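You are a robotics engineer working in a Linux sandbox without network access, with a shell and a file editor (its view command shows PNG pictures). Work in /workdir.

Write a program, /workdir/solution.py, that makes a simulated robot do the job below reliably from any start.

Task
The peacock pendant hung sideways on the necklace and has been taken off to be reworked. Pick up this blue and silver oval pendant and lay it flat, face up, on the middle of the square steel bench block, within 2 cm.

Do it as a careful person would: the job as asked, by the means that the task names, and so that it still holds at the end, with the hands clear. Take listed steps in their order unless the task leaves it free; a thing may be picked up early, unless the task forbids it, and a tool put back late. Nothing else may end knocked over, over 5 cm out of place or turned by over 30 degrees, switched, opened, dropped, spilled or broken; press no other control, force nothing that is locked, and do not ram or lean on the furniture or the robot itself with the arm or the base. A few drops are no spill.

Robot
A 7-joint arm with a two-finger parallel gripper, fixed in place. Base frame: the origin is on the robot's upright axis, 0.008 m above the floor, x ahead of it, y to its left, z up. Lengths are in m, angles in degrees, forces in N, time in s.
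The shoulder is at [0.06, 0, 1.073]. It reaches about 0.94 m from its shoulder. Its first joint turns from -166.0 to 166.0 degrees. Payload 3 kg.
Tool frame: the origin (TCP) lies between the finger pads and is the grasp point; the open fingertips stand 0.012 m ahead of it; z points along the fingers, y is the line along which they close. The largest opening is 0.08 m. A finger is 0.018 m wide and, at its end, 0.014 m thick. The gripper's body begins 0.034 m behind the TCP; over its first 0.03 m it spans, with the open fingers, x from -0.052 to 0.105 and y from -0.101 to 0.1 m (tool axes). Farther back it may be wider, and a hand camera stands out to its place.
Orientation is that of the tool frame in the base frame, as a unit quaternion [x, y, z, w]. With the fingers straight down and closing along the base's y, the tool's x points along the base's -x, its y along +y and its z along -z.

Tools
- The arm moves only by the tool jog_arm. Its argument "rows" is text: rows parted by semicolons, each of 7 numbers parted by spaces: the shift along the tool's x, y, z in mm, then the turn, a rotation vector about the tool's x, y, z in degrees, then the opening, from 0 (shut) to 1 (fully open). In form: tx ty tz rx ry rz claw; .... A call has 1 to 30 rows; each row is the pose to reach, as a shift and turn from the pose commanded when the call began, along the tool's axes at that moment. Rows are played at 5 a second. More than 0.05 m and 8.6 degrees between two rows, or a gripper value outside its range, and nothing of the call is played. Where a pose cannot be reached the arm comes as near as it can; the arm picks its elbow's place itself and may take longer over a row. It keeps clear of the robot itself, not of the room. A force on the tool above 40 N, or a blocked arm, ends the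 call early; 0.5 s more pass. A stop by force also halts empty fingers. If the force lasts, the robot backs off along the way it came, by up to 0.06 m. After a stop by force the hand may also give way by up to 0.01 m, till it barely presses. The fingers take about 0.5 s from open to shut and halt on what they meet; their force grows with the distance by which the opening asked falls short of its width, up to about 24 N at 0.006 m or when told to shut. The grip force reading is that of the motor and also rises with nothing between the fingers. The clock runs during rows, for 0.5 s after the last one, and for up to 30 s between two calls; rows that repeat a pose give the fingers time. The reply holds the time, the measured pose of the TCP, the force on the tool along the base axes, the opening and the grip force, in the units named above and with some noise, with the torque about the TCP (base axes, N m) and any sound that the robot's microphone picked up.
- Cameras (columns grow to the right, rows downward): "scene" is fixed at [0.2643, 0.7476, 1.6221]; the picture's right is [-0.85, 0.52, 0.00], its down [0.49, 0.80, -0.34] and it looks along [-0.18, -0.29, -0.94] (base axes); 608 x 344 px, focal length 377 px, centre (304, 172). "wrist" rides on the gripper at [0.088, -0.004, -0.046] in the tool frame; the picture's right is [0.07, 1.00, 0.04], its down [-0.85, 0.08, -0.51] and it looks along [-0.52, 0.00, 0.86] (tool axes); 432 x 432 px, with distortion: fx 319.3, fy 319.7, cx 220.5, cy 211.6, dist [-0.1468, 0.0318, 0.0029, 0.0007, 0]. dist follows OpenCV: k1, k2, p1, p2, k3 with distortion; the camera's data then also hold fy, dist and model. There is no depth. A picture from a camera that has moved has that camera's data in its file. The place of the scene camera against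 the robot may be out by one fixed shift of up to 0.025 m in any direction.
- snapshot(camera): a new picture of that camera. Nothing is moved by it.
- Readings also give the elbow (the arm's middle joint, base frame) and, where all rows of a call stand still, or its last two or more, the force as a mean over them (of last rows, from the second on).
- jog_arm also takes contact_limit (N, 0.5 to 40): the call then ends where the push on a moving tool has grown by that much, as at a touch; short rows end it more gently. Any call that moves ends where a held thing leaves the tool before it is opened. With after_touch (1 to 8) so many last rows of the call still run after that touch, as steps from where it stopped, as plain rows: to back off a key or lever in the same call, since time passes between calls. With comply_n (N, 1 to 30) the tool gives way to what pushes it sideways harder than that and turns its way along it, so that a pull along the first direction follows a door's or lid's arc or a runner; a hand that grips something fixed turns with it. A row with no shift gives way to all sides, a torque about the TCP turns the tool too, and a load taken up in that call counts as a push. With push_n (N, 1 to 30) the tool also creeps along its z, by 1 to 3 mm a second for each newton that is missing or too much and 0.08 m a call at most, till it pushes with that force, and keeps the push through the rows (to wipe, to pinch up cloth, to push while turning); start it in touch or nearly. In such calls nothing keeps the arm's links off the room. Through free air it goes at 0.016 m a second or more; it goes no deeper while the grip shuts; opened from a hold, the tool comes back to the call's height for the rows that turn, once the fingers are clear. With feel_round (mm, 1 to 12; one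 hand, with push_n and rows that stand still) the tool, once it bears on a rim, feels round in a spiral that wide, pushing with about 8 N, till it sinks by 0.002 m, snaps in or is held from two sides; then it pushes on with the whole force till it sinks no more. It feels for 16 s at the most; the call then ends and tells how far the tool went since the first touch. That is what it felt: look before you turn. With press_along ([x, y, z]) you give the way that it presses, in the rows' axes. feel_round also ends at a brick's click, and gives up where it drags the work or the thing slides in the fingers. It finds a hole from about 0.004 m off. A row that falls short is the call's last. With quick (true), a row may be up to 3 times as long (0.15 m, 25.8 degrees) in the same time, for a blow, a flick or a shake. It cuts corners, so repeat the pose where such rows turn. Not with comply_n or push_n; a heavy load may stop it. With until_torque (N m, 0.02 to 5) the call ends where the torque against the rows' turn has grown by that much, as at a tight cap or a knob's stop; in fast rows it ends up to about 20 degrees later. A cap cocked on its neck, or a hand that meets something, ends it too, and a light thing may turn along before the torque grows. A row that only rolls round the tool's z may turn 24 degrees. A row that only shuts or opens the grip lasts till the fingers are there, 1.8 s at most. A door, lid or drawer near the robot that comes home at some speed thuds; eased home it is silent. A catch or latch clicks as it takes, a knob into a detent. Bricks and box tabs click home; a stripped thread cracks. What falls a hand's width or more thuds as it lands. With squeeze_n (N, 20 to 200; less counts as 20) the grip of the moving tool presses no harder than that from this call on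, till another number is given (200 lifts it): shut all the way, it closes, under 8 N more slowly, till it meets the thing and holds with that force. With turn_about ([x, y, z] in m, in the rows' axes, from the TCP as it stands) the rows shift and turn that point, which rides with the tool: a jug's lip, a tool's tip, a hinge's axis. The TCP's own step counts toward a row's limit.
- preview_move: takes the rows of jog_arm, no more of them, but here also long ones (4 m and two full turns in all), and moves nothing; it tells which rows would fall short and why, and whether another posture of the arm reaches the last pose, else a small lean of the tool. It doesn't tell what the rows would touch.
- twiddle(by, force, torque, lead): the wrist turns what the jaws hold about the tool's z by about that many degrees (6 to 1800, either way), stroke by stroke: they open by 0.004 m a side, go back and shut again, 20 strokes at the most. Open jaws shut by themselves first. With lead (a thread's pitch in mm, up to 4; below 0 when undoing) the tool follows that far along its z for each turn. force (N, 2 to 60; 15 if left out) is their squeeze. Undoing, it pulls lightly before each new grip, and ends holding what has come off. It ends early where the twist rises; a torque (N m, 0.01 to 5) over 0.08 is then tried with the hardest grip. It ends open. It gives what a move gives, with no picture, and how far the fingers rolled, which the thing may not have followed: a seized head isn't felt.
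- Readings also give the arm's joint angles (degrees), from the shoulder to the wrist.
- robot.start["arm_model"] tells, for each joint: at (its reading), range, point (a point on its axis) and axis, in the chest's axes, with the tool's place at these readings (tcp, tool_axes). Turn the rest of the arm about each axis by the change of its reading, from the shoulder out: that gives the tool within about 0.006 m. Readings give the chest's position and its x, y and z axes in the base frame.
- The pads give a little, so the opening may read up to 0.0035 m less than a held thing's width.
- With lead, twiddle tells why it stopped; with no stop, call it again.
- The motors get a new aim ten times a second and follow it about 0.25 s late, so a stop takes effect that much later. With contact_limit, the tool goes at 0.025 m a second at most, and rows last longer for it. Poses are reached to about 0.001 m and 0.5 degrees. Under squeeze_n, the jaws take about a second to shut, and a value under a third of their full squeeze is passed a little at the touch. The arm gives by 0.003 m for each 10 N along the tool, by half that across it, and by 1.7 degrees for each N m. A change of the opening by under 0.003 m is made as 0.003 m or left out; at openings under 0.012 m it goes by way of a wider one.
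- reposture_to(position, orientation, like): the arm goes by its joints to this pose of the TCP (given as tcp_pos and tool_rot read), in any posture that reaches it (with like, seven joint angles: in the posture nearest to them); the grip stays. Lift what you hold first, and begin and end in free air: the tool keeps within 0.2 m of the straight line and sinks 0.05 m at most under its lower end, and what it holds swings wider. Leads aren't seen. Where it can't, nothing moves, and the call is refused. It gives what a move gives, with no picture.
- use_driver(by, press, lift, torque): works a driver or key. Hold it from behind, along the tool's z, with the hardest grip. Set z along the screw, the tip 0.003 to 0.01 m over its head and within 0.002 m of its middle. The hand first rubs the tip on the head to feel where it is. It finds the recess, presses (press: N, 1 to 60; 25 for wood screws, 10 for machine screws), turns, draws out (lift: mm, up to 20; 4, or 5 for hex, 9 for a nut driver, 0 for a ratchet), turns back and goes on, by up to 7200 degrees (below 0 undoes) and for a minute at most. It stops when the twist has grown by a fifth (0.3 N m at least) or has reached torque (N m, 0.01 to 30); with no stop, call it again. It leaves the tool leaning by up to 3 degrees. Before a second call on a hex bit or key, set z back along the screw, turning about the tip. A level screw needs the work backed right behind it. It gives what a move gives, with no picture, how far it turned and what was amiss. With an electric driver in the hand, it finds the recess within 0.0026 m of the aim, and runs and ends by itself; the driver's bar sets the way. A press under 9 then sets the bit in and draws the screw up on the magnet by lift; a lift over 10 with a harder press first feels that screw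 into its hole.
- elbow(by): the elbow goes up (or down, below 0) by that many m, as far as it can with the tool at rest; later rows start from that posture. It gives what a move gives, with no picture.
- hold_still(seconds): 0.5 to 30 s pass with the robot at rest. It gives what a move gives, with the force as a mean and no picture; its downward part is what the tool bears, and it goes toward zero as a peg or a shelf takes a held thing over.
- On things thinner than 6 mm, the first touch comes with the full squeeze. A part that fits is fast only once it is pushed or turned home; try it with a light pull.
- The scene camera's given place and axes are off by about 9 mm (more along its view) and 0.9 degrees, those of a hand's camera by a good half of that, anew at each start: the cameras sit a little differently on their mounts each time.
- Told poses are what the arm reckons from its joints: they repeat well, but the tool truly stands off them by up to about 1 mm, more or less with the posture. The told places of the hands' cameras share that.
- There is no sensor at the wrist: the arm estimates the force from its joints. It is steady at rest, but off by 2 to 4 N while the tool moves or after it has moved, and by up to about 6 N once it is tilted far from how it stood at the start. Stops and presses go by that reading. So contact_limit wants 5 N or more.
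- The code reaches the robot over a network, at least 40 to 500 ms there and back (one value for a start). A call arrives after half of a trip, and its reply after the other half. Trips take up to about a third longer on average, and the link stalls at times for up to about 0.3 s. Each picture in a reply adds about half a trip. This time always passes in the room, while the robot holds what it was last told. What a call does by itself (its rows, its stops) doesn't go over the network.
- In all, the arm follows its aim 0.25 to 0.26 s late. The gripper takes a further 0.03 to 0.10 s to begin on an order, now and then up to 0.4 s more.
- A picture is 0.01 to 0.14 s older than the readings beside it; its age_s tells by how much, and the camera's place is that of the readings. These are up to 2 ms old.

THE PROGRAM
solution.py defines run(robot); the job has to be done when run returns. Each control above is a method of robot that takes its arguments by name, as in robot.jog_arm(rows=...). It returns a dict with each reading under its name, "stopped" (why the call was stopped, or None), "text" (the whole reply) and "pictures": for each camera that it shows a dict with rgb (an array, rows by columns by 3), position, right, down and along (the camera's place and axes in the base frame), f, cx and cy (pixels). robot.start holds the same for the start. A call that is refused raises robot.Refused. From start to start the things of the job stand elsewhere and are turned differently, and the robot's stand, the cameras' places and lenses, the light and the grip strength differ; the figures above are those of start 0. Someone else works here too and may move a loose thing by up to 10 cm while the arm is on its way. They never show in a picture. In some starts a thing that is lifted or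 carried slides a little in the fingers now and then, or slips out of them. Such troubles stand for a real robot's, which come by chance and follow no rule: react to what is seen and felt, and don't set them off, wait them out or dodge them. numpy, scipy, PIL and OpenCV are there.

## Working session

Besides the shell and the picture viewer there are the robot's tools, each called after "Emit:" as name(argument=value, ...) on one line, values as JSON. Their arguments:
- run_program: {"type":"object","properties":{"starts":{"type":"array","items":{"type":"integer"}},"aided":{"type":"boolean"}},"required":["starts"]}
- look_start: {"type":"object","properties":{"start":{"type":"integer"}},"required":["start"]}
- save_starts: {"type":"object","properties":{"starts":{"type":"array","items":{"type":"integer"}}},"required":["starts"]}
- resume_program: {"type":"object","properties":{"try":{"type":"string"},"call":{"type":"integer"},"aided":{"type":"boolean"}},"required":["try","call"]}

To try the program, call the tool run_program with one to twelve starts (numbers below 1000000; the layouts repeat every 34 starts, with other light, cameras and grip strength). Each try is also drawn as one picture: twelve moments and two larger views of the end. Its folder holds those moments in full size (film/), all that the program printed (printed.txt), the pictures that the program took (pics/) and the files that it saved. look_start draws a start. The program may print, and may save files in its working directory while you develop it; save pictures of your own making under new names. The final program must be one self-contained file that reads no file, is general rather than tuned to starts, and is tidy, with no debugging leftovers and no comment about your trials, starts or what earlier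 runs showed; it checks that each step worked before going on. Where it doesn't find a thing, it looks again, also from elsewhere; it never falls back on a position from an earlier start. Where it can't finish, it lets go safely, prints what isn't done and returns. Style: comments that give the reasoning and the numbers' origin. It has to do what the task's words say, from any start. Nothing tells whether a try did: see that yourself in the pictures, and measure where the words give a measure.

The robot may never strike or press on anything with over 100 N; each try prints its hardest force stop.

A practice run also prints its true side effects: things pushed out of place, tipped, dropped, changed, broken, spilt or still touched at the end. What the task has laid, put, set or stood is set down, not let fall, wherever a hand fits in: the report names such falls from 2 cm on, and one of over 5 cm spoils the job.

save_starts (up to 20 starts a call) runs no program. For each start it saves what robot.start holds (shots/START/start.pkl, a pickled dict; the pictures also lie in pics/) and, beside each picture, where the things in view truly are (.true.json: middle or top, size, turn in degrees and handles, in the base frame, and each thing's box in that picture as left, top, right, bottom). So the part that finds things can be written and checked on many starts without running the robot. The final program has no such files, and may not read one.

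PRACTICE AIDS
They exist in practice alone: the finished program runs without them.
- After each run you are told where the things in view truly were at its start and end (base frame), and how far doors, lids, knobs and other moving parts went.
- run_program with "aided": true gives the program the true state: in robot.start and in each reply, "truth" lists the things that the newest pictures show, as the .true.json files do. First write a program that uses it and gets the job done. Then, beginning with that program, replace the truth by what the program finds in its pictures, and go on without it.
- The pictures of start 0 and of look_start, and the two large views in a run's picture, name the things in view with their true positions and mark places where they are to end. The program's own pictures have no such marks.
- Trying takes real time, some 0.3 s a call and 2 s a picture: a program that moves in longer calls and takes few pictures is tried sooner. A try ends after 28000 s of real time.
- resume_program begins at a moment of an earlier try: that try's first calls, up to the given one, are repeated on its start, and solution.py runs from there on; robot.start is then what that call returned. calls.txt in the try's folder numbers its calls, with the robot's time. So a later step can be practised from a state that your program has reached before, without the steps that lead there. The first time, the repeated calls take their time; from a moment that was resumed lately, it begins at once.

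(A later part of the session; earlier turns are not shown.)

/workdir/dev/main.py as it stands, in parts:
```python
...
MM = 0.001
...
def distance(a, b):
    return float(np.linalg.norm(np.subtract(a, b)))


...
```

```bash
cd /workdir && wc -l dev/main.py && sed -n 1,360p dev/main.py
```

```text
1023 dev/main.py
"""Lays the peacock pendant flat and face up on the middle of the steel bench block.

The scene camera only suggests where to look. The hand camera is first calibrated on the grain
of the bench, which also gives the bench's height, and then measures the block and the pendant.
The pendant is pinched by its rim where the fingers have room, carried low and set down by
touch. Each step is checked, and the job is taken up again from whatever is then seen: a pendant
that was moved or has slipped is fetched again, and one that has landed face down is turned over.
"""
from dataclasses import dataclass
from itertools import combinations, product

import cv2
import numpy as np
from scipy.ndimage import map_coordinates, maximum_filter
from scipy.optimize import least_squares, minimize
from scipy.spatial.transform import Rotation

MM = 0.001

# The things' own sizes. They may differ by some percent, which the fits allow for.
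STONE_AXES = (16.5 * MM, 11 * MM)  # half length and half width of the oval blue stone
RIM_HEIGHT = 4 * MM                # its widest line above what it lies on
PENDANT_LENGTH = 38 * MM           # with the silver loop and wire at its ends
PENDANT_HEIGHT = 11 * MM           # with the silver peacock on its face
BLOCK_SIDE = 64 * MM
BLOCK_HEIGHT = 19 * MM

# The robot, from its description.
SHOULDER = np.array([0.06, 0.0])
REACH = 0.79                       # from the shoulder's axis, with the fingers straight down
LEAN_GAIN = 3.6 * MM               # more for each degree that the 0.21 m long hand points outwards
MOST_LEAN = 20                     # degrees; the gripper's body then still clears the block
MOST_LEAN_ON_CAMERA = 8            # the same towards the side where the camera stands out
STRAIGHT_ELBOW = 27                # degrees of the fourth joint, whose axis is set off by 8 cm
FULL_OPENING = 80 * MM
TIP = 12 * MM                      # fingertips ahead of the TCP
FINGER_WIDTH = 18 * MM
FINGER_THICKNESS = 14 * MM
EASE = 0.6 * MM                    # frees the fingertips after a touch, so that they drag nothing
TOUCH = 6.0                        # N; just over the 2 to 4 N error of the force reading

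# A work bench's usual height. It only aims the first pictures, which measure the true one.
USUAL_BENCH = 0.75

# Heights of the TCP over the surface that is worked on.
SEARCH_HEIGHT = 0.20               # the picture then covers the 10 cm that a thing may be moved
LOOK_HEIGHT = 0.09                 # about 2 px a mm, with the thing in the picture's middle
READY_HEIGHT = 0.045               # the fingertips still clear the tools, 3 cm at the tallest
CARRY_LIFT = 0.035                 # clears the block and the tools, and keeps any fall short

# The rim of a face-down pendant lies 4 to 7 mm up. With the hand rolled by so many degrees, the
# higher fingertip passes at 4.5 to 8 mm. The least that works is best: more rides over the stone.
TURN_OVER_ROLLS = (6.5, 8, 9.5, 11.5)
# On edge it falls towards the heavy peacock unless it leans well the other way. At 20 degrees
# over the block, the gripper's 0.2 m wide body still clears the tools.
LAY_OVER_ROLL = 20
ATTEMPTS = 14                      # a slip may take three: to carry it again, turn it and centre it


class GiveUp(Exception):
    """The job can't be finished; the text says what is missing."""


def unit(degrees):
    """Level unit vector(s) at the given heading(s)."""
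    a = np.radians(degrees)
    return np.stack([np.cos(a), np.sin(a)], -1)


def wrap(degrees, about=0.0, period=360.0):
    return about + (degrees - about + period / 2) % period - period / 2


def distance(a, b):
    return float(np.linalg.norm(np.subtract(a, b)))


def azimuth(xy):
    return float(np.degrees(np.arctan2(xy[1] - SHOULDER[1], xy[0] - SHOULDER[0])))


def pulled_in(xy, radius):
    """The place itself, or the one on the way to it that lies `radius` from the shoulder."""
    return SHOULDER + unit(azimuth(xy)) * min(radius, distance(xy, SHOULDER))


def blur(image, sigma):
    return cv2.GaussianBlur(image, (0, 0), sigma)


# ---------------------------------------------------------------- pictures

class View:
    """A picture with its camera. `mount` is the camera's true shift and turn from its told
    pose, in its own axes; `hidden` holds sets of points whose hulls cover the fingers."""

    def __init__(self, picture, mount=np.zeros(6), hidden=()):
        self.picture, self.hidden = picture, hidden
        told = np.array([picture["right"], picture["down"], picture["along"]], float).T
        self.origin = np.asarray(picture["position"]) + told @ mount[:3]
        self.axes = told @ Rotation.from_rotvec(mount[3:]).as_matrix()
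        self.focal = np.array([picture["f"], picture.get("fy", picture["f"])], float)
        self.centre = np.array([picture["cx"], picture["cy"]], float)
        self.dist = np.asarray(picture.get("dist", np.zeros(5)), float)

    def remounted(self, mount):
        return View(self.picture, mount, self.hidden)

    def project(self, points):
        c = (points - self.origin) @ self.axes
        # The clip keeps points far outside the picture from folding back into it.
        n = np.clip(c[..., :2] / np.maximum(c[..., 2:], 1e-6), -1.5, 1.5)
        x, y = n[..., 0], n[..., 1]
        k1, k2, p1, p2, k3 = self.dist
        r2 = x * x + y * y
        radial = 1 + r2 * (k1 + r2 * (k2 + r2 * k3))
        bent = np.stack([x * radial + 2 * p1 * x * y + p2 * (r2 + 2 * x * x),
                         y * radial + 2 * p2 * x * y + p1 * (r2 + 2 * y * y)], -1)
        return self.centre + self.focal * bent

    def on_plane(self, pixels, z):
        """Where the rays through these pixels meet the level plane at height z."""
        matrix = np.array([[self.focal[0], 0, self.centre[0]],
                           [0, self.focal[1], self.centre[1]], [0, 0, 1]])
        n = cv2.undistortPointsIter(np.asarray(pixels, float).reshape(-1, 1, 2), matrix, self.dist,
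                                    None, None, (cv2.TERM_CRITERIA_COUNT, 20, 0))[:, 0]
        rays = np.c_[n, np.ones(len(n))] @ self.axes.T
        return (self.origin + rays * (z - self.origin[2]) / rays[:, 2:])[:, :2]

    def aim(self, z):
        """The place at height z that lies in the picture's middle."""
        return self.on_plane(self.centre, z)[0]

    def carried_to(self, xy, z, new_z):
        """The place at height new_z that lies in line with the given one."""
        return self.origin[:2] + (xy - self.origin[:2]) * (self.origin[2] - new_z) / (self.origin[2] - z)

    def clear_pixels(self):
        clear = np.ones(self.picture["rgb"].shape[:2], np.uint8)
        for points in self.hidden:
            cv2.fillConvexPoly(clear, cv2.convexHull(self.project(points).astype(np.int32)), 0)
        return clear


class TopView:
    """A square of the level plane at height z as if seen from straight above, so that things
    have their true size and shape. Columns run along x and rows along y. Colours are
    logarithms: light, shade and colour cast then only add to them and drop out of differences."""

    def __init__(self, view, centre, half, step, z):
        self.step = step
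        n = round(half / step)
        self.corner = np.asarray(centre, float) - n * step
        ticks = np.arange(2 * n + 1) * step
        self.xy = self.corner + np.stack(np.meshgrid(ticks, ticks), -1)
        pixels = np.float32(view.project(np.dstack([self.xy, np.full(self.xy.shape[:2], z)])))
        # The slight blur and the 4 added grey levels keep the noise of dark pixels down.
        colour = np.log(blur(np.float32(view.picture["rgb"]), 0.6) + 4)
        self.colour = cv2.remap(colour, pixels, None, cv2.INTER_LINEAR, borderMode=cv2.BORDER_REPLICATE)
        self.seen = cv2.remap(view.clear_pixels(), pixels, None, cv2.INTER_NEAREST) > 0

    def sample(self, image, xy):
        cells = (np.asarray(xy) - self.corner) / self.step
        return map_coordinates(image, [cells[..., 1], cells[..., 0]], order=1, output=float)

    def shifted(self, image, offset):
        """The image's values at `offset` (in m) from each cell."""
        move = np.float32([[1, 0, -offset[0] / self.step], [0, 1, -offset[1] / self.step]])
        return cv2.warpAffine(np.float32(image), move, image.shape[::-1])

    def against_ground(self):
        """The colours less those of the ground about them: their median over 7 cm, in which
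        the pendant or a tool's handle is the lesser part. OpenCV's wide median needs bytes,
        and 45 steps for each unit of the logarithm just fit into one."""
        shrink = self.step * 21 / 0.07
        small = cv2.resize(self.colour, None, fx=shrink, fy=shrink, interpolation=cv2.INTER_AREA)
        ground = np.float32(cv2.medianBlur(np.uint8(small * 45 + 0.5), 21)) / 45
        return self.colour - cv2.resize(blur(ground, 1), self.seen.shape[::-1])

    def peaks(self, scores, headings, apart, count):
        """The best few (score, place, heading), from one map of scores for each heading."""
        best = np.max(scores, 0) * self.seen
        cells = np.argwhere((best == maximum_filter(best, round(apart / self.step))) & (best > 0))
        found = [(best[r, c], self.xy[r, c], headings[np.argmax([s[r, c] for s in scores])])
                 for r, c in cells]
        return sorted(found, key=lambda f: -f[0])[:count]


def slopes(image):
    """Slopes along x and y, per cell, less the broad part that soft shadows give."""
    sharp = blur(image, 0.7) - blur(image, 4)
    return cv2.Sobel(sharp, -1, 1, 0) / 8, cv2.Sobel(sharp, -1, 0, 1) / 8


# ---------------------------------------------------------------- the hand camera's calibration

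def bench_grain(view, centre, z):
    """The bench's fine speckle in cells of 1 mm, and the cells where nothing else shows."""
    top = TopView(view, centre, 0.13, MM, z)
    grey = top.colour.mean(2)
    grain = blur(grey, 0.8) - blur(grey, 3)
    spread = 1.5 * np.median(np.abs(grain[top.seen])) + 1e-6  # its standard deviation
    # Things stand off the plane and shadows move with the hand: their strong edges are left out.
    strong = cv2.blur(np.float32(np.abs(grain) > 4 * spread), (5, 5)) > 0.4
    bare = cv2.erode(np.uint8(top.seen & ~strong), np.ones((7, 7))) > 0
    return top, np.float32(np.clip(grain / spread, -3, 3) * bare), bare


def match_grain(first, second, search):
    """Places of 4 cm patches of speckle in one top view, and up to `search` cells off in another."""
    (top, grain, bare), (_, other, other_bare) = first, second
    other = np.pad(other, search)
    half, pairs = 20, []
    for r, c in product(range(0, len(grain) - 2 * half, half), repeat=2):
        patch = np.s_[r:r + 2 * half + 1, c:c + 2 * half + 1]
        if min(bare[patch].mean(), other_bare[patch].mean()) < 0.7:
            continue
        size = 2 * (half + search) + 1
        match = cv2.matchTemplate(other[r:r + size, c:c + size], grain[patch], cv2.TM_CCORR_NORMED)
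        _, best, _, (x, y) = cv2.minMaxLoc(match)
        # Unrelated speckle of this size correlates by about 0.25 at the most.
        if best > 0.3 and 0 < min(x, y) and max(x, y) < 2 * search:
            fine = [(a - b) / (2 * min(a - 2 * m + b, -1e-6))
                    for a, m, b in (match[y, x - 1:x + 2], match[y - 1:y + 2, x])]
            place = top.xy[r + half, c + half]
            pairs.append([place, place + (np.array([x, y]) - search + fine) * top.step])
    return np.reshape(pairs, (-1, 2, 2))


def calibrate(views, centre, z):
    """The camera's mount and the bench's height with which all views agree, or None."""
    fit = np.r_[np.zeros(6), z]
    for search in (30, 5):  # first over the whole error of the told poses, then what is left
        mounted = [view.remounted(fit[:6]) for view in views]
        grains = [bench_grain(view, centre, fit[6]) for view in mounted]
        matches = []
        for i, j in combinations(range(len(views)), 2):
            places = np.insert(match_grain(grains[i], grains[j], search), 2, fit[6], axis=2)
            if len(places) >= 8:
                matches.append((i, j, mounted[i].project(places[:, 0]), mounted[j].project(places[:, 1])))
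        if len({k for match in matches for k in match[:2]}) < len(views):
            return None

        def gaps(p):
            moved = [view.remounted(p[:6]) for view in views]
            return np.concatenate([moved[i].on_plane(a, p[6]) - moved[j].on_plane(b, p[6])
                                   for i, j, a, b in matches]).ravel() / MM

        # The mount is told to about 5 mm and 0.5 degrees; that holds what the views leave open.
        for loss in ("soft_l1", "cauchy"):
            fit = least_squares(lambda p: np.r_[gaps(p), p[:3] / (5 * MM), p[3:6] / np.radians(0.5)],
                                fit, loss=loss, x_scale=MM).x
        if abs(fit[6] - z) > 0.12:
            return None
    # The arm's own poses are good to 1 mm, so true matches agree better than that.
    return (fit[:6], fit[6]) if np.median(np.abs(gaps(fit))) < 0.7 else None


# ---------------------------------------------------------------- the block

@dataclass
class Block:
    xy: np.ndarray
    heading: float
    top: float

    def covers(self, xy, margin=0.0):
        along_sides = (np.asarray(xy) - self.xy) @ unit([self.heading, self.heading + 90]).T
        return np.abs(along_sides).max(-1) < BLOCK_SIDE / 2 + margin


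def straight_edges(gx, gy, normal):
    """How surely, 0 to 1, an edge with this normal passes each cell. Steel mirrors the room and
    may be lighter or darker than the bench, so any step counts, from some 2 % a cell."""
    across = np.linalg.norm(gx * normal[0] + gy * normal[1], axis=2)
    along = np.linalg.norm(gy * normal[0] - gx * normal[1], axis=2)
    return np.tanh(np.maximum(across - along, 0) / 0.02)


def side_points(normal, count):
    """Points along one side of the block's top, from its middle, short of the corners."""
    along = np.linspace(-0.42, 0.42, count)[:, None] * [-normal[1], normal[0]]
    return BLOCK_SIDE * (normal / 2 + along)


def find_blocks(view, centre, half, step, bench):
    """The best (score, Block): four straight edges round a mostly plain square of its size."""
    top = TopView(view, centre, half, step, bench + BLOCK_HEIGHT)
    gx, gy = slopes(top.colour)
    seen = cv2.erode(np.uint8(top.seen), np.ones((5, 5)))
    busy = np.tanh(np.linalg.norm(np.dstack([gx, gy]), axis=2) / 0.04)
    # The bead box's compartments are square too, but full of detail. The busiest third of the
    # places is left out, so that the pendant may lie on the block.
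    inner = [top.shifted(blur(busy, 2), p) for p in 0.35 * BLOCK_SIDE * unit(np.arange(0, 360, 30))]
    busy = np.mean(np.sort(inner, 0)[:8], 0)
    headings, scores = np.arange(0, 90, 4), []
    for heading in headings:
        sides = []
        for normal in unit([heading, heading + 90]):
            edges = straight_edges(gx, gy, normal) * seen
            sides += [np.mean([top.shifted(edges, p) for p in side_points(n, 9)], 0)
                      for n in (normal, -normal)]
        scores.append((np.mean(sides, 0) + np.min(sides, 0)) / 2 - busy)
    return [(score, Block(xy, heading, bench + BLOCK_HEIGHT))
            for score, xy, heading in top.peaks(scores, headings, BLOCK_SIDE, 3)]


def block_in_place(view, block):
    """Whether the sides that the hand leaves in view still lie where they were, to 3 mm."""
    top = TopView(view, block.xy, BLOCK_SIDE, MM, block.top)
    gx, gy = slopes(top.colour)
    seen = cv2.erode(np.float32(top.seen), np.ones((9, 9)))
    support = []
    for normal in unit(block.heading + np.arange(4) * 90):
        points = block.xy + side_points(normal, 30)
        points = points[top.sample(seen, points) > 0.99]
        if len(points) >= 10:
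            edges = straight_edges(gx, gy, normal)
            support.append(max(top.sample(edges, points + normal * d * MM).mean() for d in range(-3, 4)))
    return min(support, default=0.0) > 0.4  # a full edge gives 1, and the bench's grain about 0.2


# ---------------------------------------------------------------- the pendant

@dataclass
class Pendant:
    xy: np.ndarray      # the stone's middle
    ground: float       # the height of what it lies on
    heading: float      # of its long axis
    outline: float      # how much of its rim lies on the oval, 0 to 1
    blue: float         # the share of the oval that is deep blue
    bare: float         # the share that has the stone's own tint, however dull the light makes it

    @property
    def plausible(self):
        # The peacock hides up to half of the rim, while a straight or round edge follows less
        # than a third of the oval. In between, the colour decides.
        return self.outline + min(self.blue, 0.1) > 0.4

    @property
    def face_up(self):
        # The silver peacock hides a good half of the face; the back is bare stone.
        return self.bare < 0.66

    def lies_like(self, other):
        # A slanted view shows the thick stone's side too, which shifts its outline by up to 3 mm
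        # and turns so plump an oval by up to 15 degrees.
        return distance(self.xy, other.xy) < 4 * MM and abs(wrap(self.heading - other.heading, period=180)) < 20


def oval(heading, count, scale=1.0):
    """Points round the stone's rim, from its middle, and their outward normals."""
    a, b = STONE_AXES
    t = unit(np.arange(count) * 360 / count)
    axes = unit([heading, heading + 90])
    normals = t * [b, a] / np.linalg.norm(t * [b, a], axis=1)[:, None]
    return t * [a * scale, b * scale] @ axes, normals @ axes


def in_oval(offsets, heading, a, b):
```

```bash
cd /workdir && sed -n 360,720p dev/main.py
```

```text
def in_oval(offsets, heading, a, b):
    return np.hypot(offsets @ unit(heading) / a, offsets @ unit(heading + 90) / b) < 1


def blueness(colour):
    return colour[..., 2] - (colour[..., 0] + colour[..., 1]) / 2


def stone_slopes(colour):
    """Slopes of how much a cell looks like the stone: bluer than the ground, and dark in red."""
    return slopes(np.clip(blueness(colour), 0, 0.5) + 0.6 * np.clip(-colour[..., 0], 0, 1.5))


def guess_pendant(view, centre, half, ground, count):
    """The best (score, place, heading) for a dark, bluish oval of the pendant's size."""
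    top = TopView(view, centre, half, 1.5 * MM, ground + RIM_HEIGHT)
    colour = top.against_ground()
    gx, gy = stone_slopes(colour)
    # Copper discs are as large and as dark, but red.
    tint = np.clip(0.6 + 3 * blur(blueness(colour), 4), 0.1, 1)
    # Parts of the pliers and of the robot fit the oval too, but go on beyond it.
    unlike_ground = np.minimum(np.abs(colour).max(2) / 0.5, 1)
    beyond = np.mean([top.shifted(unlike_ground, p) for p in 25 * MM * unit(np.arange(0, 360, 20))], 0)
    headings, scores = np.arange(0, 180, 20), []
    for heading in headings:
        rim = [top.shifted(np.tanh(np.maximum(-gx * n[0] - gy * n[1], 0) / 0.04), p)
               for p, n in zip(*oval(heading, 16))]
        scores.append(np.mean(rim, 0) * tint * (1 - 0.7 * beyond))
    return top.peaks(scores, headings, 30 * MM, count)


def fit_pendant(view, xy, heading, ground):
    """Fits the oval to the stone's rim near a guess, in a hand camera's picture."""
    top = TopView(view, xy, 45 * MM, 0.5 * MM, ground + RIM_HEIGHT)
    colour = blur(top.against_ground(), 1)
    blue = np.clip(blueness(colour) / 0.5, 0, 1)
    gx, gy = stone_slopes(colour)

    def outline(p):  # p: shift in mm, turn in steps of 5 degrees, size in steps of 5 %
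        points, normals = oval(heading + 5 * p[2], 64, 1 + 0.05 * p[3])
        points = points + xy + p[:2] * MM
        inward = -top.sample(gx, points) * normals[:, 0] - top.sample(gy, points) * normals[:, 1]
        spilt = top.sample(blue, points + normals * 1.5 * MM)
        return np.mean(np.tanh(np.maximum(inward, 0) / 0.06) - 0.7 * spilt)

    starts = [np.array([*p, 0.0]) for p in product(range(-4, 5, 2), range(-4, 5, 2), range(-9, 10, 3))]
    fits = [minimize(lambda p: 0.04 * p[3] ** 2 - outline(p), start, method="Nelder-Mead",
                     options={"initial_simplex": start + np.vstack([np.zeros(4), np.eye(4)]),
                              "xatol": 0.05, "fatol": 1e-3})
            for start in sorted(starts, key=outline)[-4:]]
    p = min(fits, key=lambda fit: fit.fun).x
    middle, turned = xy + p[:2] * MM, heading + 5 * p[2]
    # The stone is much darker than the bench, which the purple pliers' handles are not.
    deep_blue = (blue > 0.5) & (colour[..., 0] < -0.5)
    inside = in_oval(top.xy - middle, turned, *(0.9 * np.array(STONE_AXES)))
    tint = blueness(colour)[inside]
    return Pendant(middle, ground, turned, outline(p), deep_blue[inside].mean(),
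                   np.mean(tint > 0.4 * np.percentile(tint, 90)))


def find_leaning_pendant(view, bench, block):
    """A pendant that has slid off the block may stand against its side, where it shows as a
    strip of blue and not as an oval. Gives it as if it lay along that side, or None."""
    top = TopView(view, block.xy, 1.3 * BLOCK_SIDE, MM, block.top - RIM_HEIGHT)
    blue, steel = blur(blueness(top.colour), 1), block.covers(top.xy)
    if top.seen[steel].mean() < 0.5:
        return None
    blue -= max(np.median(blue[top.seen & steel]), np.median(blue[top.seen & ~steel]))
    beside = block.covers(top.xy, PENDANT_HEIGHT + 3 * MM) & ~block.covers(top.xy, -3 * MM)
    cells = top.xy[beside & top.seen & (blue > 0.2)]
    # The stone's rim alone covers some 100 square mm, and a bead 30.
    if len(cells) < 50:
        return None
    offset = cells.mean(0) - block.xy
    outwards = max(block.heading + np.arange(4) * 90, key=lambda heading: offset @ unit(heading))
    along = unit(outwards + 90)
    # Half its thickness and its lean put its middle about 8 mm off the side.
    xy = block.xy + (BLOCK_SIDE / 2 + 8 * MM) * unit(outwards) + (offset @ along) * along
    return Pendant(xy, bench, outwards + 90, outline=0.0, blue=0.0, bare=0.0)


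def find_pendant(view, centre, half, bench, block):
    """The pendant in a hand camera's picture, on the block or else on the bench, or None."""
    def best(ground, middle, span, possible):
        fits = [fit_pendant(view, xy, heading, ground)
                for _, xy, heading in guess_pendant(view, middle, span, ground, 4) if possible(xy)]
        return max((p for p in fits if p.plausible), key=lambda p: p.outline + min(p.blue, 0.3), default=None)

    # It may overhang the block by half. One that lies behind the block shows in nearly the same
    # place, but with that half of its rim hidden.
    on_block = best(block.top, block.xy, BLOCK_SIDE, lambda xy: block.covers(xy, 6 * MM))
    if on_block and block.covers(on_block.xy, (2 if on_block.outline > 0.45 else -4) * MM):
        return on_block
    return best(bench, centre, half, lambda xy: not block.covers(xy)) or find_leaning_pendant(view, bench, block)


def stone_side(view, tcp, heading):
    """On which side along the tool's y, 1 or -1, the back of a pendant held on edge lies: the
    blue stone rests on one pad and the peacock on the other."""
    top = TopView(view, tcp[:2], 20 * MM, 0.5 * MM, tcp[2] - 4 * MM)
    across = (top.xy - tcp[:2]) @ unit(heading + 90)
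    blue = blueness(top.colour)
    blue = np.clip(blue - np.median(blue) - 0.2, 0, 0.3) * (np.abs(across) < PENDANT_HEIGHT)
    return 1 if (blue * across).sum() > 0 else -1


# ---------------------------------------------------------------- the grasp

@dataclass
class Grasp:
    turn: float         # of the hand from the pendant's long axis
    shift: float        # along the pads, from the pendant's middle
    room: float         # between each open finger and the pendant

    @property
    def span(self):
        """The pendant's width along the line in which the fingers close."""
        c, s = unit(self.turn)
        return 2 * float(np.hypot(STONE_AXES[1] * c, PENDANT_LENGTH / 2 * s))

    def place(self, pendant):
        return pendant.xy + self.shift * unit(pendant.heading + self.turn)


def clutter(view, pendant, block):
    """A top view about the pendant, and its cells where something else stands."""
    top = TopView(view, pendant.xy, 0.07, MM, pendant.ground + RIM_HEIGHT)
    if pendant.ground == block.top:
        return top, np.zeros_like(top.seen)
    colour = blur(top.against_ground(), 0.8)
    tinted = np.linalg.norm(colour - colour.mean(2, keepdims=True), axis=2) > 0.15
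    # Shadows are dark too, so grey things are told by their sharp edges: 6 % a mm and more.
    sharp = np.hypot(*slopes(top.colour.mean(2))) > 0.06
    taken = (tinted | sharp) & top.seen
    # The pendant itself, with 5 mm for its shadow; its top shows further from the camera than it is.
    lean = view.carried_to(pendant.xy, pendant.ground + PENDANT_HEIGHT, pendant.ground + RIM_HEIGHT) - pendant.xy
    for part, scale in ((0, 1), (0.4, 0.95), (1, 0.75)):
        taken &= ~in_oval(top.xy - pendant.xy - part * lean, pendant.heading,
                          scale * PENDANT_LENGTH / 2 + 5 * MM, scale * STONE_AXES[1] + 5 * MM)
    # A 6 mm bead covers some 28 cells; specks of under a third of that are the bench's grain.
    _, labels, stats, _ = cv2.connectedComponentsWithStats(np.uint8(taken))
    taken &= stats[labels, cv2.CC_STAT_AREA] >= 9
    return top, taken | block.covers(top.xy, 2 * MM)


def plan_grasp(view, pendant, block, failed):
    """The grasp whose fingers come down and close over bare bench. It is best straight across
    the stone's middle with room to spare; `failed` holds the turns that didn't work here."""
    top, taken = clutter(view, pendant, block)
    cells = top.xy[taken]

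    def cost(grasp):
        heading = pendant.heading + grasp.turn
        offsets = np.abs((cells - grasp.place(pendant)) @ unit([heading, heading + 90]).T)
        gaps = (offsets - [FINGER_WIDTH / 2, grasp.span / 2 + grasp.room + FINGER_THICKNESS]).max(1)
        # Each square mm under a finger counts in full, and less so up to 3 mm beside it.
        crowding = np.clip(1 - gaps / (3 * MM), 0, 1).sum()
        awkward = 0.4 * abs(grasp.turn) + 2 * abs(grasp.shift) / MM - 0.8 * grasp.room / MM
        # Two failures outweigh a turn by 30 degrees.
        tried = 10 * sum(abs(wrap(grasp.turn - turn, period=180)) < 25 for turn in failed)
        # The hand leans along its heading, so only the outward part of that adds to the reach.
        outwards = abs(unit(heading) @ unit(azimuth(pendant.xy)))
        beyond = distance(grasp.place(pendant), SHOULDER) - REACH - MOST_LEAN * LEAN_GAIN * outwards ** 2
        return crowding + awkward + tried + 10 * max(beyond / MM, 0)

    # The hand is placed to about 2 mm, so 3 mm is the least room; a 4 mm shift leaves the
    # stone's widest point well on the 18 mm pads.
    return min((Grasp(turn, shift * MM, room * MM) for turn, shift, room in
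                product(range(-80, 91, 10), (0, -2, 2, -4, 4), (7, 5, 3))), key=cost)


# ---------------------------------------------------------------- the arm

FINGERS_DOWN = Rotation.from_euler("Y", 180, degrees=True)


def hand_rotation(heading, lean=0.0, roll=0.0):
    """Fingers down, with the camera looking along `heading`. `lean` turns the camera towards
    straight down, and `roll` raises the finger on the tool's +y side."""
    return Rotation.from_euler("ZYX", [heading, lean, roll], degrees=True) * FINGERS_DOWN


def free_heading(heading, xy):
    """The same heading, counted so that a turn to it stays in the last joint's range. That joint
    reads about azimuth less heading, and the middle of its range is -45 degrees."""
    return wrap(heading, azimuth(xy) + 45)


def reaching_lean(xy, heading):
    """The lean that points the fingers outwards to a place beyond their upright reach. It is
    twice the least, which then also does for a heading 45 degrees off the arm's line."""
    needed = max(distance(xy, SHOULDER) - REACH, 0) / LEAN_GAIN
    return np.clip(-2 * needed * unit(heading) @ unit(azimuth(xy)), -MOST_LEAN_ON_CAMERA, MOST_LEAN)


class Arm:
    def __init__(self, robot):
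        self.robot = robot
        self.state = robot.start
        self.opening = FULL_OPENING  # as last asked for
        self.mount = np.zeros(6)

    @property
    def position(self):
        return np.array(self.state["tcp_pos"])

    @property
    def rotation(self):
        return Rotation.from_quat(self.state["tool_rot"])

    @property
    def angles(self):
        """Heading, lean and roll."""
        heading, lean, roll = (self.rotation * FINGERS_DOWN.inv()).as_euler("ZYX", degrees=True)
        return np.array([free_heading(heading, self.position), lean, roll])

    @property
    def heading(self):
        return self.angles[0]

    @property
    def width(self):
        return self.state["gripper_width"]

    @property
    def tips(self):
        """The height of the fingertips' lowest corner."""
        corner = [FINGER_WIDTH / 2, self.width / 2 + FINGER_THICKNESS, TIP]
        return self.position[2] - np.abs(self.rotation.as_matrix()[2]) @ corner

    @property
    def holding(self):
        # Less than 4 mm is the wire or the loop at most, even with the pads' give.
        return self.opening == 0 and self.width > 4 * MM

    @property
    def on_edge(self):
        """The pendant is held by its two faces, and not across its rim."""
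        return self.holding and self.width < PENDANT_HEIGHT + 2 * MM

    @property
    def across_rim(self):
        # The reading may fall short of the stone's width by the pads' 3.5 mm of give.
        return self.holding and self.width > 2 * STONE_AXES[1] - 5 * MM

    def play(self, rows, **options):
        """Plays rows of (shift in m, turn in degrees, opening in m). True unless it was stopped."""
        text = ";".join(" ".join(f"{v:.3f}" for v in (*np.divide(shift, MM), *turn, opening / FULL_OPENING))
                        for shift, turn, opening in rows)
        self.state = self.robot.jog_arm(rows=text, **options)
        return not self.state["stopped"]

    def move(self, xy, z, heading=None, lean=0.0, roll=0.0, step=0.04, **options):
        """Goes in a straight line, by `step` a row. True unless it was stopped. The rows are
        reckoned from the measured pose, as a stop or the end of its reach resets the arm's aim."""
        start, goal = self.position, np.array([*xy, z])
        first = self.angles
        heading = first[0] if heading is None else free_heading(heading, xy)
        last = np.array([heading, lean + reaching_lean(xy, heading), roll])
        # Rows may turn 8.6 degrees; 20 of them at 7.5 keep a call under half a turn.
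        count = int(np.ceil(max(distance(start, goal) / step, distance(first, last) / 7.5, 1)))
        for parts in np.array_split(np.arange(1, count + 1) / count, np.ceil(count / 20)):
            here, back = self.position, self.rotation.inv()
            if parts[0] > 1 / count:
                start_gap = distance(here, start + (goal - start) * (parts[0] - 1 / count))
                if start_gap > 8 * MM:
                    return False
            rows = [(back.apply(start + (goal - start) * part - here),
                     (back * hand_rotation(*(first + (last - first) * part))).as_rotvec(degrees=True),
                     self.opening) for part in parts]
            if not self.play(rows + rows[-1:], **options):  # the repeated row lets it come to rest
                return False
        return True

    def take_posture(self, joints):
        """Goes by its joints, to the pose that the arm's model gives for these angles."""
        model = self.robot.start["arm_model"]
        tcp, tool = np.array(model["tcp"]), Rotation.from_matrix(np.transpose(model["tool_axes"]))
        for k in reversed(range(len(joints))):
            turn = Rotation.from_rotvec(np.multiply(model["axis"][k], joints[k] - model["at"][k]), degrees=True)
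            tcp, tool = model["point"][k] + turn.apply(tcp - model["point"][k]), turn * tool
        self.state = self.robot.reposture_to(position=(tcp + self.state["chest position"]).tolist(),
                                             orientation=tool.as_quat().tolist(), like=list(map(float, joints)))

    def unfold(self, out):
        """Takes the working posture towards azimuth `out`: elbow up, fingers down, 1 m high."""
        working = [out, 5, 0, 120, 0, 55, 0]
        try:
            self.take_posture(working)
        except self.robot.Refused:
            # The arm may be hooked behind the camera mast on its stand. It then swings its
            # forearm off the mast, stretches up and back, and turns round on the mast's inner side.
            joints = np.array(self.state["joint angles"], float)
            base, swung = joints[0], joints[2] + 35
            for goal in ([base, joints[1], swung, *joints[3:]], [base, -30, swung, 30, 0, 100, 45],
                         [base, -30, 0, 30, 0, 100, 45], [base, -30, 0, 130, 0, 70, 0], working):
                # In legs of 45 degrees the tool stays well within the 0.2 m that it may stray.
                for leg in np.linspace(joints, goal, int(np.abs(goal - joints).max() / 45) + 2)[1:]:
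                    self.take_posture(leg)
                joints = np.array(goal, float)

    def rise(self, height, step=0.02):
        """Straight back along the fingers."""
        count = max(int(np.ceil(height / step)), 1)
        return self.play([((0, 0, -height * (k + 1) / count), (0, 0, 0), self.opening) for k in range(count)])

    def rise_to(self, z):
        """True if the TCP is then at least about that high. A fingertip that chatters on the
        block may stop the first tries."""
        for _ in range(8):
            if self.position[2] < z - 8 * MM:
                self.rise(z - self.position[2])
            self.free_elbow(z)
            if self.position[2] > z - 8 * MM:
                return True
        return False

    def free_elbow(self, z):
        """At the end of its reach the elbow may pass through straight, and rows don't bring it
        back. It is then bent again by the joints, with the hand a little nearer and over z."""
        joints = self.state["joint angles"]
        if joints[3] < STRAIGHT_ELBOW:
            xy = pulled_in(self.position[:2], min(distance(self.position[:2], SHOULDER), REACH) - 0.02)
            self.state = self.robot.reposture_to(
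                position=[*xy.tolist(), float(max(z, self.position[2])) + 0.01],
                orientation=hand_rotation(self.heading).as_quat().tolist(),
                like=[azimuth(xy), 50, 0, 80, 0, 50, float(azimuth(xy) - self.heading)])

    def touch_down(self, xy, ground, roll=0.0):
        """Sinks until it touches, and tells if it did. It aims 6 mm under the ground, for the
        error of that height and the arm's give; rows of 2.5 mm keep the touch light."""
        return not self.move(xy, ground + TIP - 6 * MM, roll=roll, step=2.5 * MM, contact_limit=TOUCH)

    def set_opening(self, opening):
        """By 6 mm a row, so that the fingers meet and leave the pendant slowly. When it rolls
        between the pads the robot takes it for lost and halts them, so they are told again."""
        self.opening = opening
        for _ in range(3):
            steps = np.linspace(self.width, opening, int(abs(opening - self.width) / (6 * MM)) + 2)[1:]
            if self.play([((0, 0, 0), (0, 0, 0), np.clip(w, 0, FULL_OPENING)) for w in (*steps, opening)]):
                break

    def look(self):
        """A picture by the hand camera, with the fingers and what they hold marked as hidden."""
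        picture = self.robot.snapshot(camera="wrist")["pictures"]["wrist"]
        inner = self.width / 2
        # With 3 mm to spare. The fingers spread outwards on their way to the gripper's body.
        x, outer = FINGER_WIDTH / 2 + 3 * MM, inner + FINGER_THICKNESS + 3 * MM
        finger = [*product((-x, x), (inner - 3 * MM, outer), (TIP + 3 * MM, -TIP)),
                  *product((-x, x), (outer, outer + 0.03), (-0.034,))]
        hidden = [np.array(finger) * [1, side, 1] for side in (-1, 1)]
        if self.opening == 0:
            x = PENDANT_LENGTH / 2 + 3 * MM
            hidden.append(np.array(list(product((-x, x), (-inner, inner), (0, TIP + 3 * MM)))))
        return View(picture, self.mount, [self.position + self.rotation.apply(h) for h in hidden])


# ---------------------------------------------------------------- the job

class Job:
    def __init__(self, robot):
```

```bash
cd /workdir && sed -n 720,1100p dev/main.py
```

```text
    def __init__(self, robot):
        self.robot = robot
        self.arm = Arm(robot)
        self.scene = View(robot.start["pictures"]["scene"])
        self.bench = USUAL_BENCH
        self.block = None
        self.failed_grasps = []  # (the pendant's place, the hand's heading)

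    def look_from(self, xy, z, heading=None, lean=0.0):
        """Rises first where it has to, so that it never travels among the things."""
        arm = self.arm
        if not arm.rise_to(min(z, self.bench + LOOK_HEIGHT)):
            raise GiveUp("the hand could not be lifted, so the pendant's place was not checked")
        arm.move(xy, z, azimuth(xy) if heading is None else heading, lean)
        return arm.look()

    # ---- finding things

    def scene_hints(self, thing):
        """Places within reach where the scene picture may show the thing, best first."""
        centre = self.scene.aim(self.bench)
        if thing == "block":
            places = [block.xy for _, block in find_blocks(self.scene, centre, 0.45, 2 * MM, self.bench)]
        else:
            places = [xy for _, xy, _ in guess_pendant(self.scene, centre, 0.45, self.bench, 12)]
        # The scene camera's places are out by up to 5 cm; the robot's stand fills the first 30.
        # It is aimed at the work, and 45 degrees from there the arm would be off the bench.
        return [xy for xy in places if 0.3 < distance(xy, SHOULDER) < REACH + 0.05
                and abs(wrap(azimuth(xy) - azimuth(centre))) < 45][:4]

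    def places_to_look(self, thing, last_seen):
        """Where it was last seen, what the scene camera suggests, and then all the bench nearby."""
        if last_seen is not None:
            yield last_seen
        else:
            yield from self.scene_hints(thing)
        centre = self.scene.aim(self.bench)
        # A new scene picture, with the arm drawn back and to the side so that it hides little.
        aside = SHOULDER + 0.42 * unit(azimuth(centre) + 45)
        self.look_from(aside, self.bench + SEARCH_HEIGHT)
        self.scene = View(self.robot.snapshot(camera="scene")["pictures"]["scene"])
        yield from self.scene_hints(thing)
        for radius, turns in ((0.48, range(40, -41, -20)), (0.68, range(-30, 31, 15))):
            for turn in turns:
                yield SHOULDER + radius * unit(azimuth(centre) + turn)

    def survey(self, xy):
        """A wide picture about a place. The camera looks outwards, so the hand stays short of it."""
        return self.look_from(pulled_in(xy, min(distance(xy, SHOULDER) - 0.02, REACH - 0.08)),
                              self.bench + SEARCH_HEIGHT)

    def calibrate_camera(self):
        """Five pictures of one patch of bench. A step aside gives its height roughly, a step down
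        and a turn give the camera's level errors, and a lean its error in height."""
        arm = self.arm
        for hint in [*self.scene_hints("block")[:1], self.scene.aim(self.bench), *self.scene_hints("pendant")]:
            spot = pulled_in(hint, 0.58)  # where the leaning hand is still well within reach
            out = azimuth(spot)
            views = [self.look_from(spot + side * 0.025 * unit(out + 90), self.bench + 0.23, out)
                     for side in (-1, 1)]
            rough = calibrate(views, spot, self.bench)
            if rough is None:
                continue
            z = rough[1] + 0.11
            views += [self.look_from(spot, z, out), self.look_from(spot, z, out + 110),
                      self.look_from(spot + 0.07 * unit(out + 110), z + 0.01, out + 110, lean=25)]
            arm.move(spot, z + 0.03)
            exact = calibrate(views, spot, rough[1])
            if exact is not None:
                arm.mount, self.bench = exact
                return
        raise GiveUp("the bench top could not be measured, so the pendant was left where it is")

    def block_in(self, view):
        found = find_blocks(view, view.aim(self.bench), 0.18, MM, self.bench)
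        # Two edges alone, as at some other thing's corner, can score no more than 0.25.
        return found[0][1] if found and found[0][0] > 0.27 else None

    def locate_block(self, last_seen=None):
        for xy in self.places_to_look("block", last_seen):
            self.block = self.block_in(self.survey(xy))
            if self.block:
                return
        raise GiveUp("the bench block was not found, so the pendant is not on it")

    def pendant_in(self, view, half=0.12):
        return find_pendant(view, view.aim(self.bench), half, self.bench, self.block)

    def locate_pendant(self, last_seen=None):
        for xy in self.places_to_look("pendant", last_seen):
            pendant = self.pendant_in(self.survey(xy), 0.2)
            if pendant:
                return pendant
        raise GiveUp("the pendant was not found, so it is not known to be on the block")

    # ---- handling

    def hand_heading(self, axis, xy):
        """The fingers close alike either way round. Takes the way nearer to the one wished for,
        of those that leave the last joint 20 degrees from its ends."""
        middle, wish = azimuth(xy) + 45, self.arm.heading
        if self.block.covers(xy, 0.05) and not self.block.covers(xy):
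            wish = azimuth(self.block.xy - xy + SHOULDER)  # seen from this side, the block hides nothing
        if distance(xy, SHOULDER) > REACH + 0.01:
            wish = azimuth(xy) + 180  # with the camera outermost, the hand can lean further
        return wrap(axis, np.clip(wrap(wish, middle), middle - 70, middle + 70), period=180)

    def line_up(self, pendant):
        """Brings the open fingers just over the pendant. Someone may move it meanwhile, so it
        has to lie the same in two pictures. Gives it and the grasp, or Nones if lost."""
        arm, earlier = self.arm, []
        for _ in range(6):
            heading = self.hand_heading(pendant.heading, pendant.xy)
            # Face down it lies askew, and looks round unless the camera is nearly right over it.
            over = pendant.xy + (0 if pendant.face_up else 0.05) * unit(heading)
            view = self.look_from(pulled_in(over, REACH - 0.02), pendant.ground + LOOK_HEIGHT, heading)
            aimed_at, pendant = pendant, self.pendant_in(view)
            if pendant is None:
                break
            if distance(aimed_at.xy, pendant.xy) > 0.02:  # it is measured best in the picture's middle
                continue
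            failed = [heading - pendant.heading for xy, heading in self.failed_grasps
                      if distance(xy, pendant.xy) < 0.01]
            grasp = plan_grasp(view, pendant, self.block, failed)
            arm.opening = grasp.span + 2 * grasp.room
            heading = self.hand_heading(pendant.heading + grasp.turn, pendant.xy)
            if abs(heading - arm.heading) > 20:
                arm.move(arm.position[:2], arm.position[2], heading)
            arm.move(grasp.place(pendant), pendant.ground + READY_HEIGHT, heading, step=0.02)
            view = arm.look()
            again = fit_pendant(view, pendant.xy, pendant.heading, pendant.ground)
            # The block may hide it from this low; then two of the pictures from higher up will do.
            if (again.plausible and pendant.lies_like(again)) or any(map(pendant.lies_like, earlier)):
                return pendant, grasp
            earlier.append(pendant)
            pendant = self.pendant_in(view) or pendant
        return None, None

    def feel_ground(self, xy, ground):
        """Lowers the open fingers until their tips touch the ground, and eases them just off it.
        False if they meet something else, as a touch over 3 mm early or a push aside shows."""
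        arm = self.arm
        if not arm.touch_down(xy, ground):
            arm.move(xy, ground + arm.position[2] - arm.tips)  # both fingers are beside the block
        if arm.tips > ground + 3 * MM or distance(arm.position[:2], xy) > 3 * MM:
            return False
        arm.rise(EASE)
        return True

    def pick_up(self, pendant, grasp):
        """Pinches the pendant by its rim. True if it is held."""
        arm = self.arm
        # The rim is only 4 mm up and a higher grip rolls the stone over.
        if self.feel_ground(grasp.place(pendant), pendant.ground):
            arm.set_opening(0.0)
            if arm.on_edge or (arm.across_rim and arm.width < grasp.span + 3 * MM):
                return True
            arm.set_opening(grasp.span + 2 * grasp.room)
        self.failed_grasps.append((pendant.xy, arm.heading))
        return False

    def stand_on_edge(self, pendant):
        """Pinches the face-down pendant with one fingertip under its rim and the other just over
        it, which rolls it upright between the pads. Its back then faces the higher finger. Gives
        that finger's side along the tool's y, 1 or -1, or None if the pendant isn't held so."""
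        arm, opening = self.arm, 2 * STONE_AXES[1] + 8 * MM
        arm.set_opening(opening)
        if not self.feel_ground(pendant.xy, pendant.ground):
            return None
        level = arm.position[2]
        # It lies askew on its peacock and yields to one side first, so both sides are tried.
        for roll, side in product(TURN_OVER_ROLLS, (1, -1)):
            # The lower finger's outer corner stays just off the block, and the rim between the pads.
            c, s = unit(roll)
            arm.move(pendant.xy - side * (TIP - RIM_HEIGHT) * s * unit(arm.heading + 90),
                     level + (opening / 2 + FINGER_THICKNESS) * s - TIP * (1 - c), roll=side * roll)
            arm.set_opening(0.0)
            if arm.on_edge:
                return side
            escaped = not arm.across_rim
            arm.set_opening(opening)
            if escaped:
                break
        return None

    def carry_to_block(self):
        """Brings the pendant over the block's middle, in line with the arm. False if it was lost."""
        arm = self.arm
        z = self.bench + TIP + CARRY_LIFT
        for _ in range(6):
            if not arm.holding:
                break
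            if arm.position[2] < z - 4 * MM:
                arm.move(arm.position[:2], z, step=0.01)
                arm.free_elbow(z)
            elif arm.move(self.block.xy, z, self.hand_heading(azimuth(self.block.xy), self.block.xy), step=0.025):
                if block_in_place(arm.look(), self.block):
                    break
                self.locate_block(self.block.xy)
        return arm.holding

    def set_down(self, back_side=None):
        """Lowers the pendant until it is borne, and lets go. Should the block have been taken
        away, it comes to lie on the bench."""
        arm, xy = self.arm, self.arm.position[:2]
        for _ in range(2):  # an early touch is felt for again: the force reading may have erred
            if arm.holding and not arm.on_edge:
                arm.touch_down(xy, self.bench)
            if arm.tips < self.block.top + 3 * MM:
                break
        # A pendant that has slid in the pads may roll on edge, on the way or at the touch.
        if arm.on_edge:
            self.lay_over(back_side or stone_side(arm.look(), arm.position, arm.heading))
        elif arm.holding:
            arm.rise(1 * MM)  # fingers that open while they press on the block drag it along
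            arm.set_opening(max(arm.width, 2 * STONE_AXES[1]) + 12 * MM)

    def lay_over(self, back_side):
        """Sets a pendant that is held on edge down with its back on the lower pad of the rolled
        hand, and lets it slide off that pad onto its back."""
        arm, roll = self.arm, -back_side * LAY_OVER_ROLL
        xy, z = arm.position[:2], self.bench + TIP + CARRY_LIFT
        arm.move(xy, z, step=5 * MM)
        # The hand rolls towards the robot, where it doesn't run out of reach.
        arm.move(xy, z, azimuth(xy) + 90 * back_side)
        if arm.holding:
            arm.move(xy, z, roll=roll)
        if arm.holding:
            arm.touch_down(xy, self.bench, roll)
        if not arm.holding:
            return
        # It first stands loose between the pads. The lower finger sinks as it opens, so the hand
        # draws back by as much, and by 1.5 mm more to keep it off the block.
        arm.rise(1.5 * MM)
        gaps = np.array([2, 2, 2, 2, 5, 8, 11, 14, 17, 20, 20]) * MM
        slope = np.tan(np.radians(LAY_OVER_ROLL))
        arm.opening = PENDANT_HEIGHT + gaps[-1]
        arm.play([((0, 0, -slope * gap / 2), (0, 0, 0), PENDANT_HEIGHT + gap) for gap in gaps])

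    def inspect(self):
        """The pendant as it lies now, with the block measured anew from the same picture."""
        self.arm.opening = max(self.arm.opening, 2 * STONE_AXES[1] + 12 * MM)
        view = self.look_from(pulled_in(self.arm.position[:2], REACH - 0.02),
                              self.block.top + LOOK_HEIGHT + 0.03, self.arm.heading)
        block = self.block_in(view)
        if block:
            self.block = block
        elif self.block.covers(self.arm.position[:2]) and not block_in_place(view, self.block):
            self.locate_block(self.block.xy)
        return self.pendant_in(view)

    def centred(self, pendant):
        # Half of the 2 cm that are allowed; the rest is left for the error of measuring.
        return pendant.ground == self.block.top and distance(pendant.xy, self.block.xy) < 0.01

    def handle(self, pendant):
        """One go at the pendant, from lining up to letting go. It ends where a step fails."""
        pendant, grasp = self.line_up(pendant)
        if pendant is None:
            return
        # It is turned over only on the block and in line with the arm: the hand can then roll
        # to either side, clear of the tools and within reach.
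        turning = (self.centred(pendant) and not pendant.face_up
                   and abs(wrap(pendant.heading - azimuth(pendant.xy), period=180)) < 20)
        back_side = self.stand_on_edge(pendant) if turning else None
        held = back_side is not None if turning else self.pick_up(pendant, grasp)
        if held and self.carry_to_block():
            self.set_down(back_side)

    def bring_to_block(self, pendant):
        for _ in range(ATTEMPTS):
            self.handle(pendant)
            last_seen = self.arm.position[:2]
            pendant = self.inspect() or self.locate_pendant(last_seen)
            if self.centred(pendant) and pendant.face_up:
                return
        raise GiveUp("the pendant could not be laid face up on the block's middle")

    def do(self):
        self.arm.unfold(azimuth(self.scene.aim(self.bench)))
        self.calibrate_camera()
        self.locate_block()
        self.bring_to_block(self.locate_pendant())

    def withdraw(self):
        """Puts down whatever is still held and leaves the hand well clear."""
        arm = self.arm
        if arm.holding:
            self.set_down()
        if arm.rise_to(self.bench + LOOK_HEIGHT):
            arm.move(pulled_in(arm.position[:2], 0.6), max(self.bench + SEARCH_HEIGHT, arm.position[2]))


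def run(robot):
    job = Job(robot)
    try:
        job.do()
        print("Done: the pendant lies face up on the middle of the bench block.")
    except (GiveUp, robot.Refused) as reason:
        print(f"Not done: {reason}.")
    try:
        job.withdraw()
    except robot.Refused as reason:
        print(f"Not done: the hand was not drawn clear: {reason}.")
```

```bash
cd /workdir && python - <<'E'
import re,ast
s=open('dev/main.py').read()
old="""            if parts[0] > 1 / count:
                start_gap = distance(here, start + (goal - start) * (parts[0] - 1 / count))
                if start_gap > 8 * MM:
                    return False
"""
new="""            # Rows may shift 5 cm, so one of 4 cm can't make up for a call that fell further short.
            if distance(here, start + (goal - start) * (parts[0] - 1 / count)) > 8 * MM:
                return False
"""
assert old in s
s=s.replace(old,new)
open('dev/main.py','w').write(s)
t=ast.parse(s)
names=[n.name for n in ast.walk(t) if isinstance(n,(ast.FunctionDef,ast.ClassDef))]+[x.id for n in t.body if isinstance(n,ast.Assign) for x in n.targets]+[a.asname or a.name for n in t.body if isinstance(n,(ast.Import,ast.ImportFrom)) for a in n.names]
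print('unused:',[n for n in names if len(re.findall(r'\b'+n+r'\b',s))<2])
print('longest line',max(map(len,s.splitlines())))
print([l for l in s.splitlines() if re.search(r'trial|start \d|run \d|debug|truth|open\(|imwrite|pickle',l)])
E
python -m pyflakes dev/main.py 2>&1 | head; cp dev/main.py dev/main_v7.py; cp dev/main.py solution.py; python -c "import solution"; md5sum solution.py
```

```text
unused: []
longest line 114
[]
python3.13: No module named pyflakes
071e5c1107627f24fb156508c3295275  solution.py
```

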